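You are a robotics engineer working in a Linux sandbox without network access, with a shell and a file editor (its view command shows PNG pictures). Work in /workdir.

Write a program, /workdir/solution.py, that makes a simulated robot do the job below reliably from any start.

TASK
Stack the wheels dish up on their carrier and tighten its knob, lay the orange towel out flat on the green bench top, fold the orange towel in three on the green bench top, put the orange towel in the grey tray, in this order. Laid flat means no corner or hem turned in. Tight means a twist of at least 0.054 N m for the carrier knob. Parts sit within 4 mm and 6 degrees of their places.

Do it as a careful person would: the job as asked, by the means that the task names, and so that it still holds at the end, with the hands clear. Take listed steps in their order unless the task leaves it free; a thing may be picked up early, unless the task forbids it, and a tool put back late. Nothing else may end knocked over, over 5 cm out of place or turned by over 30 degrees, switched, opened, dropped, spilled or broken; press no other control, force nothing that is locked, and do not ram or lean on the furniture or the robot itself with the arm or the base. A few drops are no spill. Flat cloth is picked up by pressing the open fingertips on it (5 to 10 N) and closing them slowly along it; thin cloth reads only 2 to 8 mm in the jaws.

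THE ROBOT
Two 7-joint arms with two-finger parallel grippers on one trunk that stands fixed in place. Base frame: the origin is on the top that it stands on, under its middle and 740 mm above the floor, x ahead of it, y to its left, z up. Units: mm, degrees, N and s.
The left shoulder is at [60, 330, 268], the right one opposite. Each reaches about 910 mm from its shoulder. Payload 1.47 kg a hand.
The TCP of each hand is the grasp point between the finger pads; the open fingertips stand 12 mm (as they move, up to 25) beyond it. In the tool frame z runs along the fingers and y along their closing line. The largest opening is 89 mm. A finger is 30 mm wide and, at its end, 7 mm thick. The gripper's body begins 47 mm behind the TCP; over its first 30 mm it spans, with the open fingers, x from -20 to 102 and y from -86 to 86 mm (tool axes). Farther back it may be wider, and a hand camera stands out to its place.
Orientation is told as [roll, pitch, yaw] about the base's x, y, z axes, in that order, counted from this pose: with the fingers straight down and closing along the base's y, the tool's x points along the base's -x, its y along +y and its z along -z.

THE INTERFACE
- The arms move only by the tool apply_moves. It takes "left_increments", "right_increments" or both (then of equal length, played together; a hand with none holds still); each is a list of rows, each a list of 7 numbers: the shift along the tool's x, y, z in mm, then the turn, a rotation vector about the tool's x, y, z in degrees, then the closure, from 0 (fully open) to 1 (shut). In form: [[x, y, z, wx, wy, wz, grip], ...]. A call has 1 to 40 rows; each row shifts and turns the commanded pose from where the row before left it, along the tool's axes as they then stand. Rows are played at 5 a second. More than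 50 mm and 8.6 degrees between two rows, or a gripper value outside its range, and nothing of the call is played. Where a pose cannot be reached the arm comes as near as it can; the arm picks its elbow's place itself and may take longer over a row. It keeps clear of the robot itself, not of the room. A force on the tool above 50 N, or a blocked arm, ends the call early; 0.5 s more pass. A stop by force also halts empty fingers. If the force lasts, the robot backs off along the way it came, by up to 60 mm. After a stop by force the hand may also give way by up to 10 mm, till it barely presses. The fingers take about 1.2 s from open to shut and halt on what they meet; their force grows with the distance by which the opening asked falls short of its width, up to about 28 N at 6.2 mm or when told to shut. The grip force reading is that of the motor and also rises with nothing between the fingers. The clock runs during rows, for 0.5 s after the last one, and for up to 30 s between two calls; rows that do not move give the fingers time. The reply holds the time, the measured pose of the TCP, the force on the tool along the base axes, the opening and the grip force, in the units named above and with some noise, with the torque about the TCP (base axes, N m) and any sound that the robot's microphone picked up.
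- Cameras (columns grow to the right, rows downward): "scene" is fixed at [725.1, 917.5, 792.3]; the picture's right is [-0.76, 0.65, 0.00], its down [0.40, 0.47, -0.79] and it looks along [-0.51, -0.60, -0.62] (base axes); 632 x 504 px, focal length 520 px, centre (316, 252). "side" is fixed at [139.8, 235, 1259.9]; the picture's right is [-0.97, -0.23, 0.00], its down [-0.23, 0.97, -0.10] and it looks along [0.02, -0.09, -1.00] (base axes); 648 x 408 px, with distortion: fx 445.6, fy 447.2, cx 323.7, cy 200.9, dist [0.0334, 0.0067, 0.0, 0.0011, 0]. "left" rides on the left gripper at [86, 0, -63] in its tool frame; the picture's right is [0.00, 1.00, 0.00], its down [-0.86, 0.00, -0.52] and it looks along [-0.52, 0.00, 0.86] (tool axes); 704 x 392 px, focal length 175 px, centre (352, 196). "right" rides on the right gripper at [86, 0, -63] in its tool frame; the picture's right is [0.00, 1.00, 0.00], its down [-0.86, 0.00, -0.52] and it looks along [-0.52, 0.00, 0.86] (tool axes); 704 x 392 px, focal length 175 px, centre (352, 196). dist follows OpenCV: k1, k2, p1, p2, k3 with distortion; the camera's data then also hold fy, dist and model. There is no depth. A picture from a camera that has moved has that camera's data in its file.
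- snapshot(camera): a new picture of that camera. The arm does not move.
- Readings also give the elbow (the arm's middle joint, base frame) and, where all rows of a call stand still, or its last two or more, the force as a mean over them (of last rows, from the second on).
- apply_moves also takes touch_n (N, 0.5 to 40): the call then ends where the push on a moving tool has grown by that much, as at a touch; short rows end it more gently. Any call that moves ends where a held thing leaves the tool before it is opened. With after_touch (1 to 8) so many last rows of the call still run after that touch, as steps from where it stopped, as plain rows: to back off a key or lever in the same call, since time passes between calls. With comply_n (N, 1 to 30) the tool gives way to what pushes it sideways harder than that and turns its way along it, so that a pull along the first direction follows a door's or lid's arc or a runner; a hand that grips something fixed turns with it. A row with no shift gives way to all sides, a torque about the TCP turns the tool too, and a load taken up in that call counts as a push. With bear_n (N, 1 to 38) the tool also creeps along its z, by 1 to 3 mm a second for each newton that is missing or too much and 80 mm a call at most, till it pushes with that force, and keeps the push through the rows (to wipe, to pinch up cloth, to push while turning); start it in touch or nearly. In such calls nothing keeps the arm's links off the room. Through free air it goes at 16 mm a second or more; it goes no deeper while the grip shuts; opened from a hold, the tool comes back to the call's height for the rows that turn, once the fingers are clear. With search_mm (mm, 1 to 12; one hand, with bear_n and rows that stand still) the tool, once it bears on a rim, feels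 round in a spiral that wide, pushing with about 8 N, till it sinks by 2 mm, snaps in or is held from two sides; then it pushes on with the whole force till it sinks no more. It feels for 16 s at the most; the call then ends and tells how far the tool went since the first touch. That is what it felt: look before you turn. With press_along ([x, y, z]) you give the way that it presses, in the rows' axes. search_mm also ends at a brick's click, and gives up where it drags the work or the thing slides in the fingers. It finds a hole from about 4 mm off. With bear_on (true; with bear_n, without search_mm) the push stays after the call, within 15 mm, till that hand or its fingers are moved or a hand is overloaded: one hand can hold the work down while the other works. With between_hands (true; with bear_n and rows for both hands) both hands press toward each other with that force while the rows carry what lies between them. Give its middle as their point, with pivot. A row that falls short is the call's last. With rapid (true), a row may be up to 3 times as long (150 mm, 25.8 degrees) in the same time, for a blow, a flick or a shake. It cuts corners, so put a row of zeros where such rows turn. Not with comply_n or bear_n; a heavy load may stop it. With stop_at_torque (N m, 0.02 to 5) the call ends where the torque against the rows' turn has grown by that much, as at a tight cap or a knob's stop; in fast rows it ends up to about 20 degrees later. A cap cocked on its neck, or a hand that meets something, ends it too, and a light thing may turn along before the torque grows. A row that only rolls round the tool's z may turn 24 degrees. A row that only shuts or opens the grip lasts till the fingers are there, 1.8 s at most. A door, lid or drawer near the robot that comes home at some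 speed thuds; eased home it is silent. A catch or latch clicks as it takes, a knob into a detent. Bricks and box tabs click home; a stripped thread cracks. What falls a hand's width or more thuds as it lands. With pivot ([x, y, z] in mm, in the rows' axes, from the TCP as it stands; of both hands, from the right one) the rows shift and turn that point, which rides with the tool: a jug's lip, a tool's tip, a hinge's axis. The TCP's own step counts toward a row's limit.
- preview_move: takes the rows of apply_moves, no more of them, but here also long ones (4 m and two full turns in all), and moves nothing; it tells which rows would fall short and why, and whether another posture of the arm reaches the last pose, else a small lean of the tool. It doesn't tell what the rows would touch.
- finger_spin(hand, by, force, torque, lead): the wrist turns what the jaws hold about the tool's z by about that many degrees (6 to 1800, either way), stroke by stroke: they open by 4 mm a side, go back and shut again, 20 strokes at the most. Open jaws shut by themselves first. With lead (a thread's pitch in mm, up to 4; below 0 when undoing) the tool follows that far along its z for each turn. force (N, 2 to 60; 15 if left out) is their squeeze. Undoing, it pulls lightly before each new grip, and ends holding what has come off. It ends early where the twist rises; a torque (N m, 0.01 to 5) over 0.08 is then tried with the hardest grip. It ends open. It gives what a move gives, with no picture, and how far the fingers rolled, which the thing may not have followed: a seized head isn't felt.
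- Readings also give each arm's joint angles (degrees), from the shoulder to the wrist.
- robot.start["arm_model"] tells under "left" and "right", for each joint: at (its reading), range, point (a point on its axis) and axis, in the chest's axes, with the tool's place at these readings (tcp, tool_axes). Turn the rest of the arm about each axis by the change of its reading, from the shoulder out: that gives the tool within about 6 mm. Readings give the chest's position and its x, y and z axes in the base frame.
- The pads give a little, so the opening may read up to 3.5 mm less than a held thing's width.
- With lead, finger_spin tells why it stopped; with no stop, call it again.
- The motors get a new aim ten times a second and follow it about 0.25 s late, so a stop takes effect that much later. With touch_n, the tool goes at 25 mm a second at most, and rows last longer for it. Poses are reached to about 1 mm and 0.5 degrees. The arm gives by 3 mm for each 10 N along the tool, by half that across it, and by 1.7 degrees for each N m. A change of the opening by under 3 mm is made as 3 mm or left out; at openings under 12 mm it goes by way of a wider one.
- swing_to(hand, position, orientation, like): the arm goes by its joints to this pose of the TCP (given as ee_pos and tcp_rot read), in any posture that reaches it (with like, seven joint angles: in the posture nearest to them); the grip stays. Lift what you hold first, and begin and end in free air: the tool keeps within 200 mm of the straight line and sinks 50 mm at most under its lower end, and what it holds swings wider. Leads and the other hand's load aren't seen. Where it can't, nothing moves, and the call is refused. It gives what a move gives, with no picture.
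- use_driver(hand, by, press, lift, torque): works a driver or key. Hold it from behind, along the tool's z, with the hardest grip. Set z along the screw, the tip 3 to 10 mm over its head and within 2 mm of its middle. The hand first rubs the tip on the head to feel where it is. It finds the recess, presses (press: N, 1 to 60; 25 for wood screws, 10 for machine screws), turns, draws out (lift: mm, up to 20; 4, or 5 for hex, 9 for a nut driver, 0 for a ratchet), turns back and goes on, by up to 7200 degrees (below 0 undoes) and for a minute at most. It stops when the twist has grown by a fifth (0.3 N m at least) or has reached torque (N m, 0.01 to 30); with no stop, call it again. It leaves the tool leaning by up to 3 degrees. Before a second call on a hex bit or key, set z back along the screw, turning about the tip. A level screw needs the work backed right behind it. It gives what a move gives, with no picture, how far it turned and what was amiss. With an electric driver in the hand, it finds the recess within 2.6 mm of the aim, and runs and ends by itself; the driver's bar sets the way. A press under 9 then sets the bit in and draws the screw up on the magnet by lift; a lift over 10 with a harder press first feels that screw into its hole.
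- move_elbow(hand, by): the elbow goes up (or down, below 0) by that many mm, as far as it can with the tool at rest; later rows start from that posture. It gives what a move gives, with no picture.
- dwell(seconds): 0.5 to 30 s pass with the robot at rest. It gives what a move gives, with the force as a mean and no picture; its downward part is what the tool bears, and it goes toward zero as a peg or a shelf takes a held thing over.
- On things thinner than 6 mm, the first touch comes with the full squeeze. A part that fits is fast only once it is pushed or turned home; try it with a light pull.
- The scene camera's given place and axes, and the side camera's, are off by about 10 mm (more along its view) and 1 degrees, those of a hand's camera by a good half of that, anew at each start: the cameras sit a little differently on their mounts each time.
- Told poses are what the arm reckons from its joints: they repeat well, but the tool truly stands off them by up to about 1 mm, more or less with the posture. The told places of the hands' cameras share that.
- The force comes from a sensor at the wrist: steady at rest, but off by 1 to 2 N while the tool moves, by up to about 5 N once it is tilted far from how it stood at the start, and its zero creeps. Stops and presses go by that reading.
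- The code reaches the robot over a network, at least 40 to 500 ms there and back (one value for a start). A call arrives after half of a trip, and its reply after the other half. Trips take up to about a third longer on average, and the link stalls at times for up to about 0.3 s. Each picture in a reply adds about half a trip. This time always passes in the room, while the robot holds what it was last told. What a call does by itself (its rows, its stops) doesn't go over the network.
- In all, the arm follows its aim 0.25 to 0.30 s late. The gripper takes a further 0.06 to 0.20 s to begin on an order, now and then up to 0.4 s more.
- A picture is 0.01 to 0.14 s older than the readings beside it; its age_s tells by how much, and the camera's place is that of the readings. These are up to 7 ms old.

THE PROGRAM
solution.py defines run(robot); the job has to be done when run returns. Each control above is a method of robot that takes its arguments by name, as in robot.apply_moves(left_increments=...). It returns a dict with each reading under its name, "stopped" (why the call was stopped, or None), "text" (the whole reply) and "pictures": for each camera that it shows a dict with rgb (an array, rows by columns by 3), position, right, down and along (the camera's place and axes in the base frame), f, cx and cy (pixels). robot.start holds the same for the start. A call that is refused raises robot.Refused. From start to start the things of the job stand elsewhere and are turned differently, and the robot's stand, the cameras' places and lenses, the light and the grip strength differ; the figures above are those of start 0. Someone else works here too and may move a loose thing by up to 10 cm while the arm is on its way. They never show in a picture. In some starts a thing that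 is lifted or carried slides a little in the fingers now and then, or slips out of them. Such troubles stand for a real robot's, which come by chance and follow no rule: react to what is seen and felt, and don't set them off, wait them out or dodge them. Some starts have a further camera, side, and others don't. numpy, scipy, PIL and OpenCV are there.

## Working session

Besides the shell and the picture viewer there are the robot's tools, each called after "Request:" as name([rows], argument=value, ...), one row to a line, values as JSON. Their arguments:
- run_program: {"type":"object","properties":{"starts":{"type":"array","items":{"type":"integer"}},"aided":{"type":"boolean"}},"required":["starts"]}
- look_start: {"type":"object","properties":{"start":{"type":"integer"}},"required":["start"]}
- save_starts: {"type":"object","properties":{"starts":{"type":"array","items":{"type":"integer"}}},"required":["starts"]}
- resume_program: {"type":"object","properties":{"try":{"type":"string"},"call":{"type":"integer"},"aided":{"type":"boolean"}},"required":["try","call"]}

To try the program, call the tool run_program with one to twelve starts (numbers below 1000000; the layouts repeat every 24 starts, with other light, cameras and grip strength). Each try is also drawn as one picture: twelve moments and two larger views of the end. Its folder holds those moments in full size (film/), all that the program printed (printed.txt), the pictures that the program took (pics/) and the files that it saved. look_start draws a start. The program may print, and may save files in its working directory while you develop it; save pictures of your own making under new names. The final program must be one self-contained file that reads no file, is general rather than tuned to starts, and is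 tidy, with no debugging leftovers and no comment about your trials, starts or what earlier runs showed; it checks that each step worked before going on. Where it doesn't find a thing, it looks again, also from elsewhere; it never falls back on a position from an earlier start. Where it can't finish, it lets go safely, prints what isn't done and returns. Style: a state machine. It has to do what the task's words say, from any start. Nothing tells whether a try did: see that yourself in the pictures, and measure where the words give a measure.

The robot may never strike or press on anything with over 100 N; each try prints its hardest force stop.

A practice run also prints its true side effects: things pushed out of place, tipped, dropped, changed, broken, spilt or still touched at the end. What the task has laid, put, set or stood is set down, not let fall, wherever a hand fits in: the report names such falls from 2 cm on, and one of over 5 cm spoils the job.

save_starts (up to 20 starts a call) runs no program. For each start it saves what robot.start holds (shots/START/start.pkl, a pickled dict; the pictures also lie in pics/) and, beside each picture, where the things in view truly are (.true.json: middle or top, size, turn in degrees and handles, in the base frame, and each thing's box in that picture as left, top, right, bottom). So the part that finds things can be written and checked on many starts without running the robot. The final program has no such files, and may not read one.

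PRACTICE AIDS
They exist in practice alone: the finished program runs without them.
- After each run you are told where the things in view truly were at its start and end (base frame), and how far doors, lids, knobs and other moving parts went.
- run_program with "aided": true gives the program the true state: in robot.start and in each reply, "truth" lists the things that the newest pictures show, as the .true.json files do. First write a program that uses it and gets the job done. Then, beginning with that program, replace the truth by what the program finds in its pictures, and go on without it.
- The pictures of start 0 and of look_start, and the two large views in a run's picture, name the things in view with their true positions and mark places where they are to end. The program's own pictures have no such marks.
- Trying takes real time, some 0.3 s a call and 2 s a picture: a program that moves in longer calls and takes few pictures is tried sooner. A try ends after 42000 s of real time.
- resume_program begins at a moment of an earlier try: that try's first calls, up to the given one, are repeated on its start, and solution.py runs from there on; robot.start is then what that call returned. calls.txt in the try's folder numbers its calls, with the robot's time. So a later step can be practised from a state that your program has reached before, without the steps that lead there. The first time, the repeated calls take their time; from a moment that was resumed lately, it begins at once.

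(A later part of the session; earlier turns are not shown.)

View /workdir/tmp/b.png

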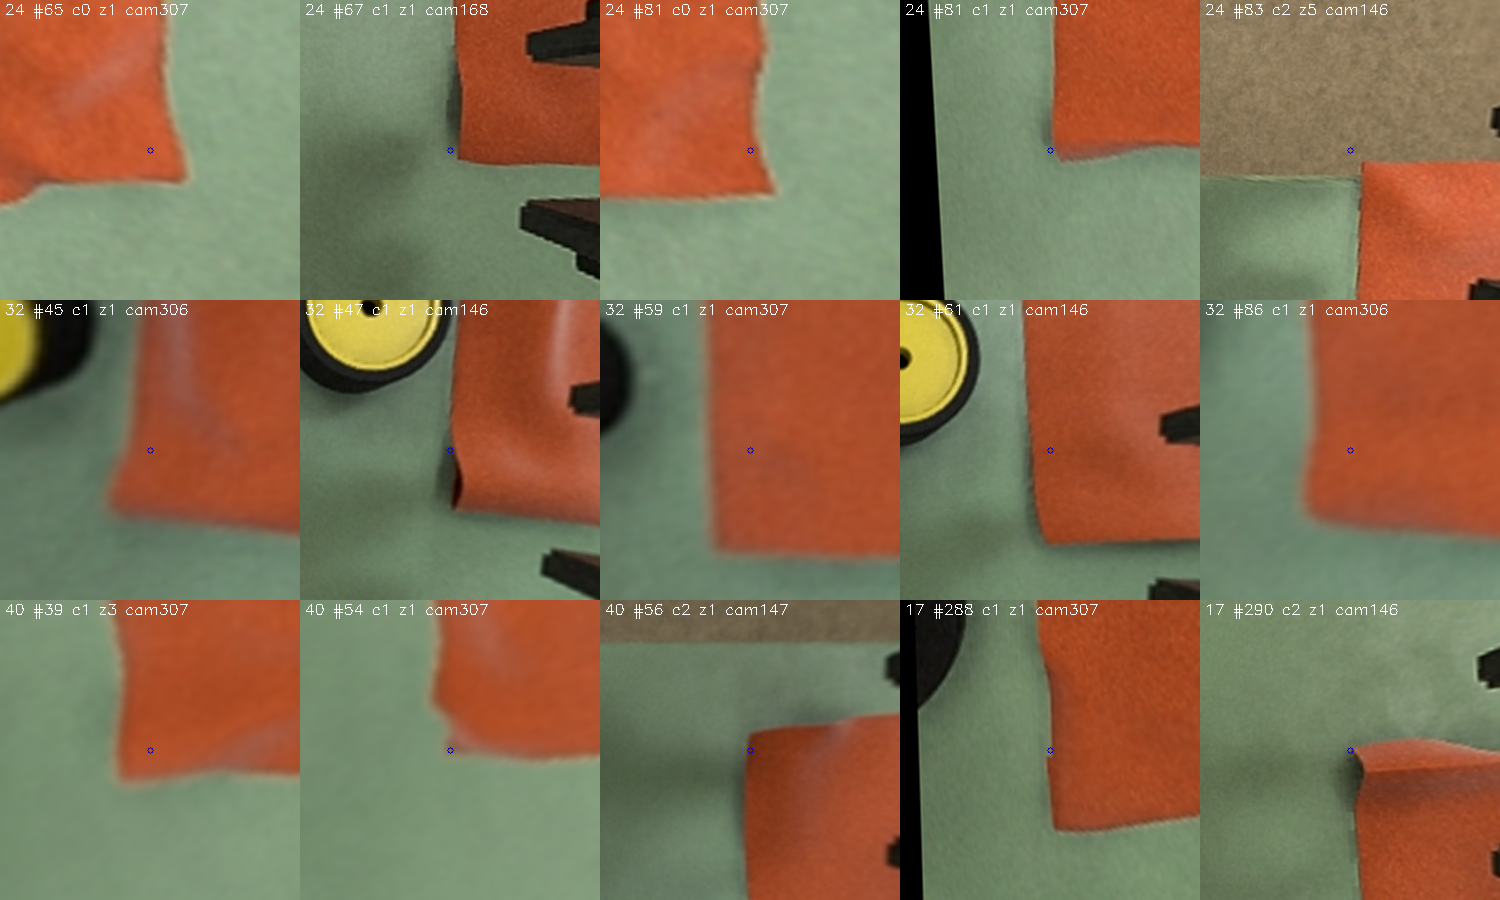

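```bash
cd /workdir; wc -l src/*; cat src/a_core.py
```

```text
  429 src/a_core.py
  391 src/b_vision.py
  167 src/c_cell.py
  298 src/d_wheels.py
  183 src/e_cloth.py
  199 src/f_towel.py
   68 src/z_run.py
 1735 total
"""Stack the wheels on their carrier and tighten its knob, then lay the towel out flat, fold it
in three and put it in the tray.

Units are mm, degrees and N, in the base frame. A pose is [x, y, z, heading, lean_x, lean_y]: the
TCP, the compass direction of the hand's camera side, and how far the wrist leans along x and y.
"""
import math
from collections import Counter, namedtuple
from enum import Enum, auto

import cv2
import numpy as np
from scipy.optimize import least_squares
from scipy.spatial.transform import Rotation

# The robot.
HANDS = ("left", "right")
OTHER = {"left": "right", "right": "left"}
SIDE = {"left": 1.0, "right": -1.0}
SHOULDER = {"left": np.array([60.0, 330.0, 268.0]), "right": np.array([60.0, -330.0, 268.0])}
UPPER_ARM, FOREARM, WRIST_OFFSET, HAND_LENGTH = 297.7, 351.2, 76.0, 247.0
WRIST_SPAN = (142.0, 638.0)  # least and greatest distance from the shoulder to the wrist
ROLL_LIMIT = 165.0
ELBOW_SWING_LIMIT = 110.0  # from its highest place
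ELBOW_BACK_LIMIT = -100.0  # there is a wall behind the robot
OPEN = 88.9
CAMERA = (92.0, 0.0, -72.0)  # middle of a hand camera's housing, in the tool frame

# The things.
WHEEL_COUNT, WHEEL_RADIUS, WHEEL_HEIGHT = 4, 28.0, 26.0
HUB_RADIUS, HUB_HEIGHT = 22.5, 25.5
KNOB_RADIUS, KNOB_HEIGHT, KNOB_NECK, THREAD_PITCH = 14.5, 18.0, 5.0, 1.25
FOOT_RADIUS, FOOT_HEIGHT, ROD_TOP = 45.0, 14.0, 127.0
STACK_TOP = FOOT_HEIGHT + WHEEL_COUNT * WHEEL_HEIGHT
TOWEL_LENGTH, TOWEL_WIDTH = 320.0, 255.0
TRAY_LENGTH, TRAY_WIDTH, TRAY_HEIGHT, TRAY_FLOOR = 330.0, 200.0, 25.0, 4.0


class Setback(Exception):
    """A step went wrong in a way that is worth another attempt."""


# ---------------------------------------------------------------------------------- geometry

def wrap(angle, period=360.0):
    return (angle + period / 2) % period - period / 2


def length(vector):
    return np.linalg.norm(vector, axis=-1)


def unit(vector):
    return vector / np.maximum(length(vector), 1e-9)[..., None]


def compass(angle):
    return np.stack([np.cos(np.radians(angle)), np.sin(np.radians(angle))], axis=-1)


def bearing(vector):
    return np.degrees(np.arctan2(vector[..., 1], vector[..., 0]))


def azimuth(hand, point):
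    return bearing(point[..., :2] - SHOULDER[hand][:2])


def at_height(point, z):
    return np.array([point[0], point[1], z], float)


def shifted(pose, shift):
    """The pose moved by an (x, y) or (x, y, z) shift."""
    moved = np.array(pose, float)
    moved[..., :len(shift)] += shift
    return moved


def raised(pose, by):
    return shifted(pose, (0.0, 0.0, by))


def axes_of(pose):
    """The tool's axes, as columns, for one pose or an array of them."""
    flat = np.reshape(pose, (-1, 6))
    cos, sin = compass(flat[:, 3]).T
    zero = np.zeros(len(flat))
    upright = np.stack([cos, sin, zero, sin, -cos, zero, zero, zero, zero - 1], -1).reshape(-1, 3, 3)
    lean = Rotation.from_rotvec(np.stack([-flat[:, 5], flat[:, 4], zero], -1), degrees=True)
    return (lean.as_matrix() @ upright).reshape(np.shape(pose)[:-1] + (3, 3))


def pose_of(position, axes):
    up = -axes[:, 2]
    lean = unit(up[:2]) * math.degrees(math.atan2(length(up[:2]), up[2]))
    side = Rotation.from_rotvec([lean[1], -lean[0], 0.0], degrees=True).apply(axes[:, 0])
    return np.array([*position, bearing(side), *lean])


def pose_holding(point, offset, heading, lean=(0.0, 0.0)):
    """The pose(s) at which the tool-frame point `offset` lies at `point`."""
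    shape = np.broadcast_shapes(np.shape(point)[:-1], np.shape(heading), np.shape(lean)[:-1])
    pose = np.zeros(shape + (6,))
    pose[..., 3], pose[..., 4:] = heading, lean
    pose[..., :3] = point - point_on(pose, offset)
    return pose


def point_on(pose, offset):
    """Where the tool-frame point `offset` lies at this pose."""
    return pose[..., :3] + (axes_of(pose) @ np.asarray(offset, float)[..., None])[..., 0]


def offset_of(pose, point):
    return axes_of(pose).T @ (point - pose[:3])


def tip_length(opening):
    """How far the fingertips stand beyond the TCP; they swing out on 55 mm links."""
    return math.sqrt(55.0 ** 2 - (opening / 2 - 9.0) ** 2) - 30.0


def resampled(path, count):
    """`count` evenly numbered points along a sequence of poses or points."""
    path = np.asarray(path, float)
    where = np.linspace(0, len(path) - 1, count)
    return np.stack([np.interp(where, np.arange(len(path)), column) for column in path.T], -1)


# --------------------------------------------------------------------------- room for the arms

class Block(namedtuple("Block", "centre radius top half angle", defaults=((0.0, 0.0), 0.0))):
    """An upright obstacle: a rectangle with the given half sides, grown by a radius."""

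    def gap(self, points):
        """Distance in plan from the points to the outline, negative inside."""
        along = compass(self.angle)
        x, y = points[..., 0] - self.centre[0], points[..., 1] - self.centre[1]
        u = np.abs(x * along[0] + y * along[1]) - self.half[0]
        v = np.abs(y * along[0] - x * along[1]) - self.half[1]
        return corner_distance(u, v) - self.radius

    def distance(self, points):
        return corner_distance(self.gap(points), points[..., 2] - self.top)


def corner_distance(u, v):
    return np.hypot(np.maximum(u, 0), np.maximum(v, 0)) + np.minimum(np.maximum(u, v), 0)


TRUNK = [Block((0.0, 0.0), 26.0, 1500.0), Block((0.0, 0.0), 48.0, 100.0),
         Block((-12.0, 0.0), 4.0, 130.0, (78.0, 26.0))]
PEDESTALS = [Block(SHOULDER[hand][:2], radius, top) for hand in HANDS
             for radius, top in ((50.0, 320.0), (64.0, 12.0))]


def hand_balls(opening, load):
    """Balls [x, y, z, radius] in the tool frame that cover the hand, its camera and a round load."""
    y, z = opening / 2, tip_length(opening)
    balls = [(*CAMERA, 28), (58, 0, -103, 18), (-48, 0, -105, 30),
             (0, 0, -145, 48), (0, 0, -200, 48), (0, 0, -250, 50)] + ([(0, 0, 19, load)] if load else [])
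    for s in (-1, 1):
        balls += [(8, s * (y + 4), z - 7, 7), (-8, s * (y + 4), z - 7, 7), (0, s * (y + 7), z - 30, 15),
                  (0, s * (y + 20), z - 58, 22), (0, s * 25, -85, 38)]
    return np.array(balls, float)


def posture(hand, pose, axes):
    """Wrist and elbow of the elbow-up posture, and the mm of reach that it has to spare."""
    shoulder, tool_z = SHOULDER[hand], axes[..., 2]
    heel = pose[..., :3] - HAND_LENGTH * tool_z
    outward = unit((heel - shoulder) * [1, 1, 0])
    wrist = heel - WRIST_OFFSET * unit(outward - (outward * tool_z).sum(-1, keepdims=True) * tool_z)
    span, ahead = length(wrist - shoulder), ((wrist - shoulder) * outward).sum(-1)
    bend = np.arccos(np.clip((UPPER_ARM ** 2 + span ** 2 - FOREARM ** 2) / (2 * UPPER_ARM * span), -1, 1))
    rise = (np.arctan2(wrist[..., 2] - shoulder[2], ahead) + bend)[..., None]
    elbow = shoulder + UPPER_ARM * (np.cos(rise) * outward + np.sin(rise) * [0, 0, 1])
    spare = np.minimum.reduce([span - WRIST_SPAN[0], WRIST_SPAN[1] - span, ahead - 110.0,
                               elbow[..., 0] - ELBOW_BACK_LIMIT - 5.0])
    return wrist, elbow, spare


class Body:
    """One arm as a set of balls, at a pose or an array of poses."""

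    def __init__(self, hand, pose, opening, load=0.0):
        self.hand, self.pose = hand, pose
        axes, balls = axes_of(pose), hand_balls(opening, load)
        wrist, elbow, self.spare = posture(hand, pose, axes)
        links = [wrist + 60.0 * SIDE[hand] * np.cross([0, 0, 1], unit(wrist - SHOULDER[hand]))]
        links += [wrist + t * (elbow - wrist) for t in (0.0, 0.25, 0.5, 0.75, 1.0)]
        links += [elbow + t * (SHOULDER[hand] - elbow) for t in (0.3, 0.6, 1.0)]
        self.in_hand = len(balls)
        self.centres = np.concatenate([pose[..., None, :3] + balls[:, :3] @ np.swapaxes(axes, -1, -2),
                                       np.stack(links, -2)], -2)
        self.radii = np.concatenate([balls[:, 3], [55, 58, 58, 58, 62, 68, 62, 62, 90]])

    def room(self, blocks):
        """The least margin at each pose: of reach, of wrist roll and to the obstacles."""
        count = self.in_hand
        hand, radii = self.centres[..., :count, :], self.radii[:count]
        heel = hand[..., 5, :]
        margins = [self.spare, ROLL_LIMIT - np.abs(self.pose[..., 3] - azimuth(self.hand, heel)),
                   hand[..., 0, 2] - radii[0], (hand[..., 0] - radii).min(-1) - ELBOW_BACK_LIMIT + 50.0,
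                   (length(hand - SHOULDER[self.hand]) - radii).min(-1) - 90.0,
                   (length(hand - SHOULDER[OTHER[self.hand]] - [0, 0, 30]) - radii).min(-1) - 105.0]
        margins += [(block.distance(self.centres) - self.radii).min(-1) for block in TRUNK]
        margins += [(block.distance(hand) - radii).min(-1) for block in PEDESTALS + list(blocks)]
        return np.minimum.reduce(margins)

    def gap_to(self, other):
        apart = length(self.centres[..., :, None, :] - other.centres[..., None, :, :])
        return (apart - self.radii[:, None] - other.radii).min((-1, -2))


def arc(hand, start, goal, bulge):
    """Poses from start to goal that go round the shoulder rather than past it."""
    def polar(pose):
        angle = azimuth(hand, pose)
        return [angle, length(pose[:2] - SHOULDER[hand][:2]), pose[2], pose[3],
                pose[4:] @ compass(angle), pose[4:] @ compass(angle + 90)]

    count = 2 + int(max(length(goal[:3] - start[:3]) / 55.0, length(goal[3:] - start[3:]) / 20.0, bulge / 20.0))
    angle, reach, z, heading, out, across = resampled([polar(start), polar(goal)], count).T
    reach = reach + bulge * np.sin(np.linspace(0, math.pi, count))
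    lean = compass(angle) * out[:, None] + compass(angle + 90) * across[:, None]
    return np.column_stack([SHOULDER[hand][:2] + compass(angle) * reach[:, None], z, heading, lean])


def routes(hand, start, goal):
    """Ways from start to goal, the shortest first."""
    for level in (0.0, 125.0, 205.0, 280.0):
        if 0.0 < level <= min(start[2], goal[2]):
            continue
        first, last = (raised(pose, max(0.0, level - pose[2])) for pose in (start, goal))
        climb = resampled([start, first], 1 + math.ceil((first[2] - start[2]) / 55.0))
        sink = resampled([last, goal], 1 + math.ceil((last[2] - goal[2]) / 55.0))
        for bulge in (0.0, 80.0, 160.0, -80.0):
            yield np.concatenate([climb[:-1], arc(hand, first, last, bulge), sink[1:]])


# ------------------------------------------------------------------------------------ motion

class Linkage:
    """Foresees how an arm's joints follow the tool, each step with the least change of angles."""

    def __init__(self, hand, model, chest):
        self.hand, self.rest, self.axes = hand, np.array(model["at"]), unit(np.array(model["axis"]))
        self.points = np.array(model["point"]) + chest
        self.tcp, self.tool_axes = np.array(model["tcp"]) + chest, np.array(model["tool_axes"]).T

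    def frames(self, angles):
        """A point on each joint's axis, these axes, the TCP and the tool's axes."""
        turn, shift, points, axes = np.eye(3), np.zeros(3), [], []
        joints = Rotation.from_rotvec(self.axes * (angles - self.rest)[:, None], degrees=True).as_matrix()
        for point, axis, joint in zip(self.points, self.axes, joints):
            points.append(turn @ point + shift)
            axes.append(turn @ axis)
            turn, shift = turn @ joint, shift + turn @ (point - joint @ point)
        return np.array(points), np.array(axes), turn @ self.tcp + shift, turn @ self.tool_axes

    def clear_steps(self, angles, poses):
        """How many steps the arm can take along the poses before its elbow swings aside or nears the wall."""
        angles, goals, elbows = np.array(angles, float), axes_of(poses), []
        for pose, goal in zip(poses, goals):
            for part in (0.34, 0.5, 1.0):
                points, axes, tcp, tool_axes = self.frames(angles)
                lack = np.concatenate([pose[:3] - tcp, Rotation.from_matrix(goal @ tool_axes.T).as_rotvec()])
                rates = np.vstack([np.cross(axes, tcp - points).T, axes.T])
                angles += part * np.degrees(np.linalg.pinv(rates) @ lack).clip(-30.0, 30.0)
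            elbows.append(self.frames(angles)[0][3])
        ahead, aside = np.array(elbows)[:, 0], length(elbows - posture(self.hand, poses, goals)[1])
        cramped = (ahead < min(ELBOW_BACK_LIMIT, ahead[0] - 3.0)) | (aside > max(ELBOW_SWING_LIMIT, aside[0] + 15.0))
        return cramped.argmax() - 1 if cramped.any() else len(poses) - 1


class Arms:
    """Moves the two arms by poses in the base frame and keeps their latest readings."""

    def __init__(self, robot):
        self.robot, self.reading = robot, robot.start
        self.linkage = {hand: Linkage(hand, robot.start["arm_model"][hand], robot.start["chest position"])
                        for hand in HANDS}
        self.aim = {hand: self.pose(hand) for hand in HANDS}
        self.opening = {hand: self.width(hand) for hand in HANDS}

    def pose(self, hand):
        turn = Rotation.from_euler("xyz", self.reading[hand + "_tcp_rot"], degrees=True)
        pose = pose_of(self.reading[hand + "_ee_pos"], turn.as_matrix() * [-1, 1, -1])
        by_joint = azimuth(hand, pose) + SIDE[hand] * self.reading[hand + "_joint angles"][6]
        pose[3] = by_joint + wrap(pose[3] - by_joint)
        return pose

    def width(self, hand):
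        return float(np.clip(self.reading[hand + "_gripper_width"], 0.0, OPEN))

    def force(self, hand):
        return np.array(self.reading.get(hand + "_mean force", self.reading[hand + "_contact_force"]))

    def holds(self, hand):
        return self.opening[hand] == 0.0 and self.width(hand) > 0.6

    def body(self, hand):
        return Body(hand, self.aim[hand], self.width(hand))

    def note(self, reply, hands=()):
        """Take in a reply. A hand that was stopped or fell short goes on from where it is."""
        self.reading = reply
        for hand in hands:
            pose = self.pose(hand)
            if reply["stopped"] or length(pose - self.aim[hand]) > 8.0:
                self.aim[hand] = pose
        return reply["stopped"]

    def take_over(self, reply, hand):
        """Go on from wherever a built-in skill has left the hand."""
        self.reading = reply
        self.aim[hand] = self.pose(hand)

    def rest(self, seconds):
        self.note(self.robot.dwell(seconds=seconds))

    def follow(self, paths, opening=None, step=40.0, turn=8.0, **options):
        """Lead each hand through its poses, in step with the other. Returns why it stopped, or None.

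        `opening` and `step` (mm a row) are one value, or one for each pose.
        """
        count = len(next(iter(paths.values())))
        steps = np.broadcast_to(step, count)
        tracks = {hand: [np.append(self.aim[hand], self.opening[hand])] for hand in paths}
        for index in range(count):
            goals = {hand: np.append(path[index], self.opening[hand] if opening is None
                                     else np.broadcast_to(opening, count)[index]) for hand, path in paths.items()}
            changes = [goals[hand] - tracks[hand][-1] for hand in paths]
            rows = max(max(length(c[:3]) / steps[index], length(c[3:6]) / turn) for c in changes)
            for hand, track in tracks.items():
                track.extend(resampled([track[-1], goals[hand]], max(1, math.ceil(rows - 1e-6)) + 1)[1:])
        return self.play({hand: np.array(track) for hand, track in tracks.items()}, options)

    def play(self, tracks, options):
        """Send the tracks in calls of up to 40 rows, raising an elbow where it would stray too far."""
        first, last, lifted = 0, len(next(iter(tracks.values()))) - 1, set()
        while first < last:
            clear = {hand: self.linkage[hand].clear_steps(self.reading[hand + "_joint angles"], track[first:first + 41, :6])
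                     for hand, track in tracks.items()}
            cramped = min(clear, key=clear.get)
            end = first + max(clear[cramped], int((cramped, first) in lifted))
            if end > first:
                rows = {hand + "_increments": self.rows(track[first:end + 1]) for hand, track in tracks.items()}
                reply = self.robot.apply_moves(**rows, **options)
                for hand, track in tracks.items():
                    self.aim[hand], self.opening[hand] = track[end, :6].copy(), track[end, 6]
                if self.note(reply, tracks):
                    return reply["stopped"]
            if end < min(first + 40, last):
                lifted.add((cramped, end))
                self.note(self.robot.move_elbow(hand=cramped, by=250))
            first = end
        return None

    @staticmethod
    def rows(track):
        axes = axes_of(track[:, :6])
        into_tool = np.swapaxes(axes[:-1], 1, 2)
        shifts = (into_tool @ np.diff(track[:, :3], axis=0)[..., None])[..., 0]
        turns = Rotation.from_matrix(into_tool @ axes[1:]).as_rotvec(degrees=True)
        closures = np.clip(1.0 - track[1:, 6] / OPEN, 0.0, 1.0)
        return np.column_stack([shifts, turns, closures]).round(4).tolist()

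    def move(self, hand, *poses, **how):
        return self.follow({hand: poses}, **how)

    def grip(self, hand, opening):
        return self.move(hand, self.aim[hand], opening=opening)

    def settle(self, hand, pose):
        """Go to a nearby pose in free air and work off what the arm lacks of it."""
        self.move(hand, pose, step=15.0)
        lack = pose - self.pose(hand)
        if length(lack[:2]) > 1.5 or length(lack[4:]) > 1.0:
            self.move(hand, self.aim[hand] + 0.7 * lack)

    def route(self, hand, goal, blocks, opening, load, other):
        """The first way to the goal with room to spare, else the roomiest: (margin, poses)."""
        best = (-math.inf, None)
        for path in routes(hand, self.aim[hand], goal):
            body = Body(hand, resampled(path, 3 * len(path) - 2), opening, load)
            room = np.minimum(body.room(blocks), body.gap_to(other))
            margin = room.min() - min(room[0] - 2.0, room[-1] - 2.0, 12.0)
            if margin > best[0]:
                best = (margin, path)
            if margin >= 0.0:
                break
        return best

    def travel(self, goals, blocks, opening=None, load=0.0):
        """Bring one hand or both through free air to their goals."""
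        if not goals:
            return
        wide = {hand: max(self.width(hand), opening or 0.0) for hand in HANDS}
        now = {hand: self.body(hand) for hand in HANDS}
        then = {hand: Body(hand, goals[hand], wide[hand]) if hand in goals else now[hand] for hand in HANDS}

        def way(hand, bodies):
            return self.route(hand, goals[hand], blocks, wide[hand], load, bodies[OTHER[hand]])

        late = {hand: way(hand, then) for hand in goals}
        count = max(len(path) for _, path in late.values())
        stages = [{hand: resampled(path, count) for hand, (_, path) in late.items()}]
        margin = min(margin for margin, _ in late.values())
        if len(goals) == 2:
            gaps = Body("left", stages[0]["left"], wide["left"]).gap_to(Body("right", stages[0]["right"], wide["right"]))
            if gaps.min() < min(gaps[0], gaps[-1], 40.0) - 2.0 or margin < 0.0:
                early = {hand: way(hand, now) for hand in HANDS}
                lead = max(HANDS, key=lambda hand: min(early[hand][0], late[OTHER[hand]][0]))
                margin = min(early[lead][0], late[OTHER[lead]][0])
                stages = [{lead: early[lead][1]}, {OTHER[lead]: late[OTHER[lead]][1]}]
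        if margin < -9.0:
            raise Setback("there is no clear way for the arm")
        pace = dict(step=45.0, turn=15.0) if load else dict(step=70.0, turn=23.0)
        for stage in stages:
            paths = {hand: [*path[1:], path[-1]] for hand, path in stage.items()}
            stopped = self.follow(paths, opening, rapid=True, **pace)
            if stopped:
                raise Setback(stopped)
        for hand, goal in goals.items():
            if length(self.pose(hand) - goal) > 8.0:
                raise Setback(f"the {hand} arm fell short of its goal")
```

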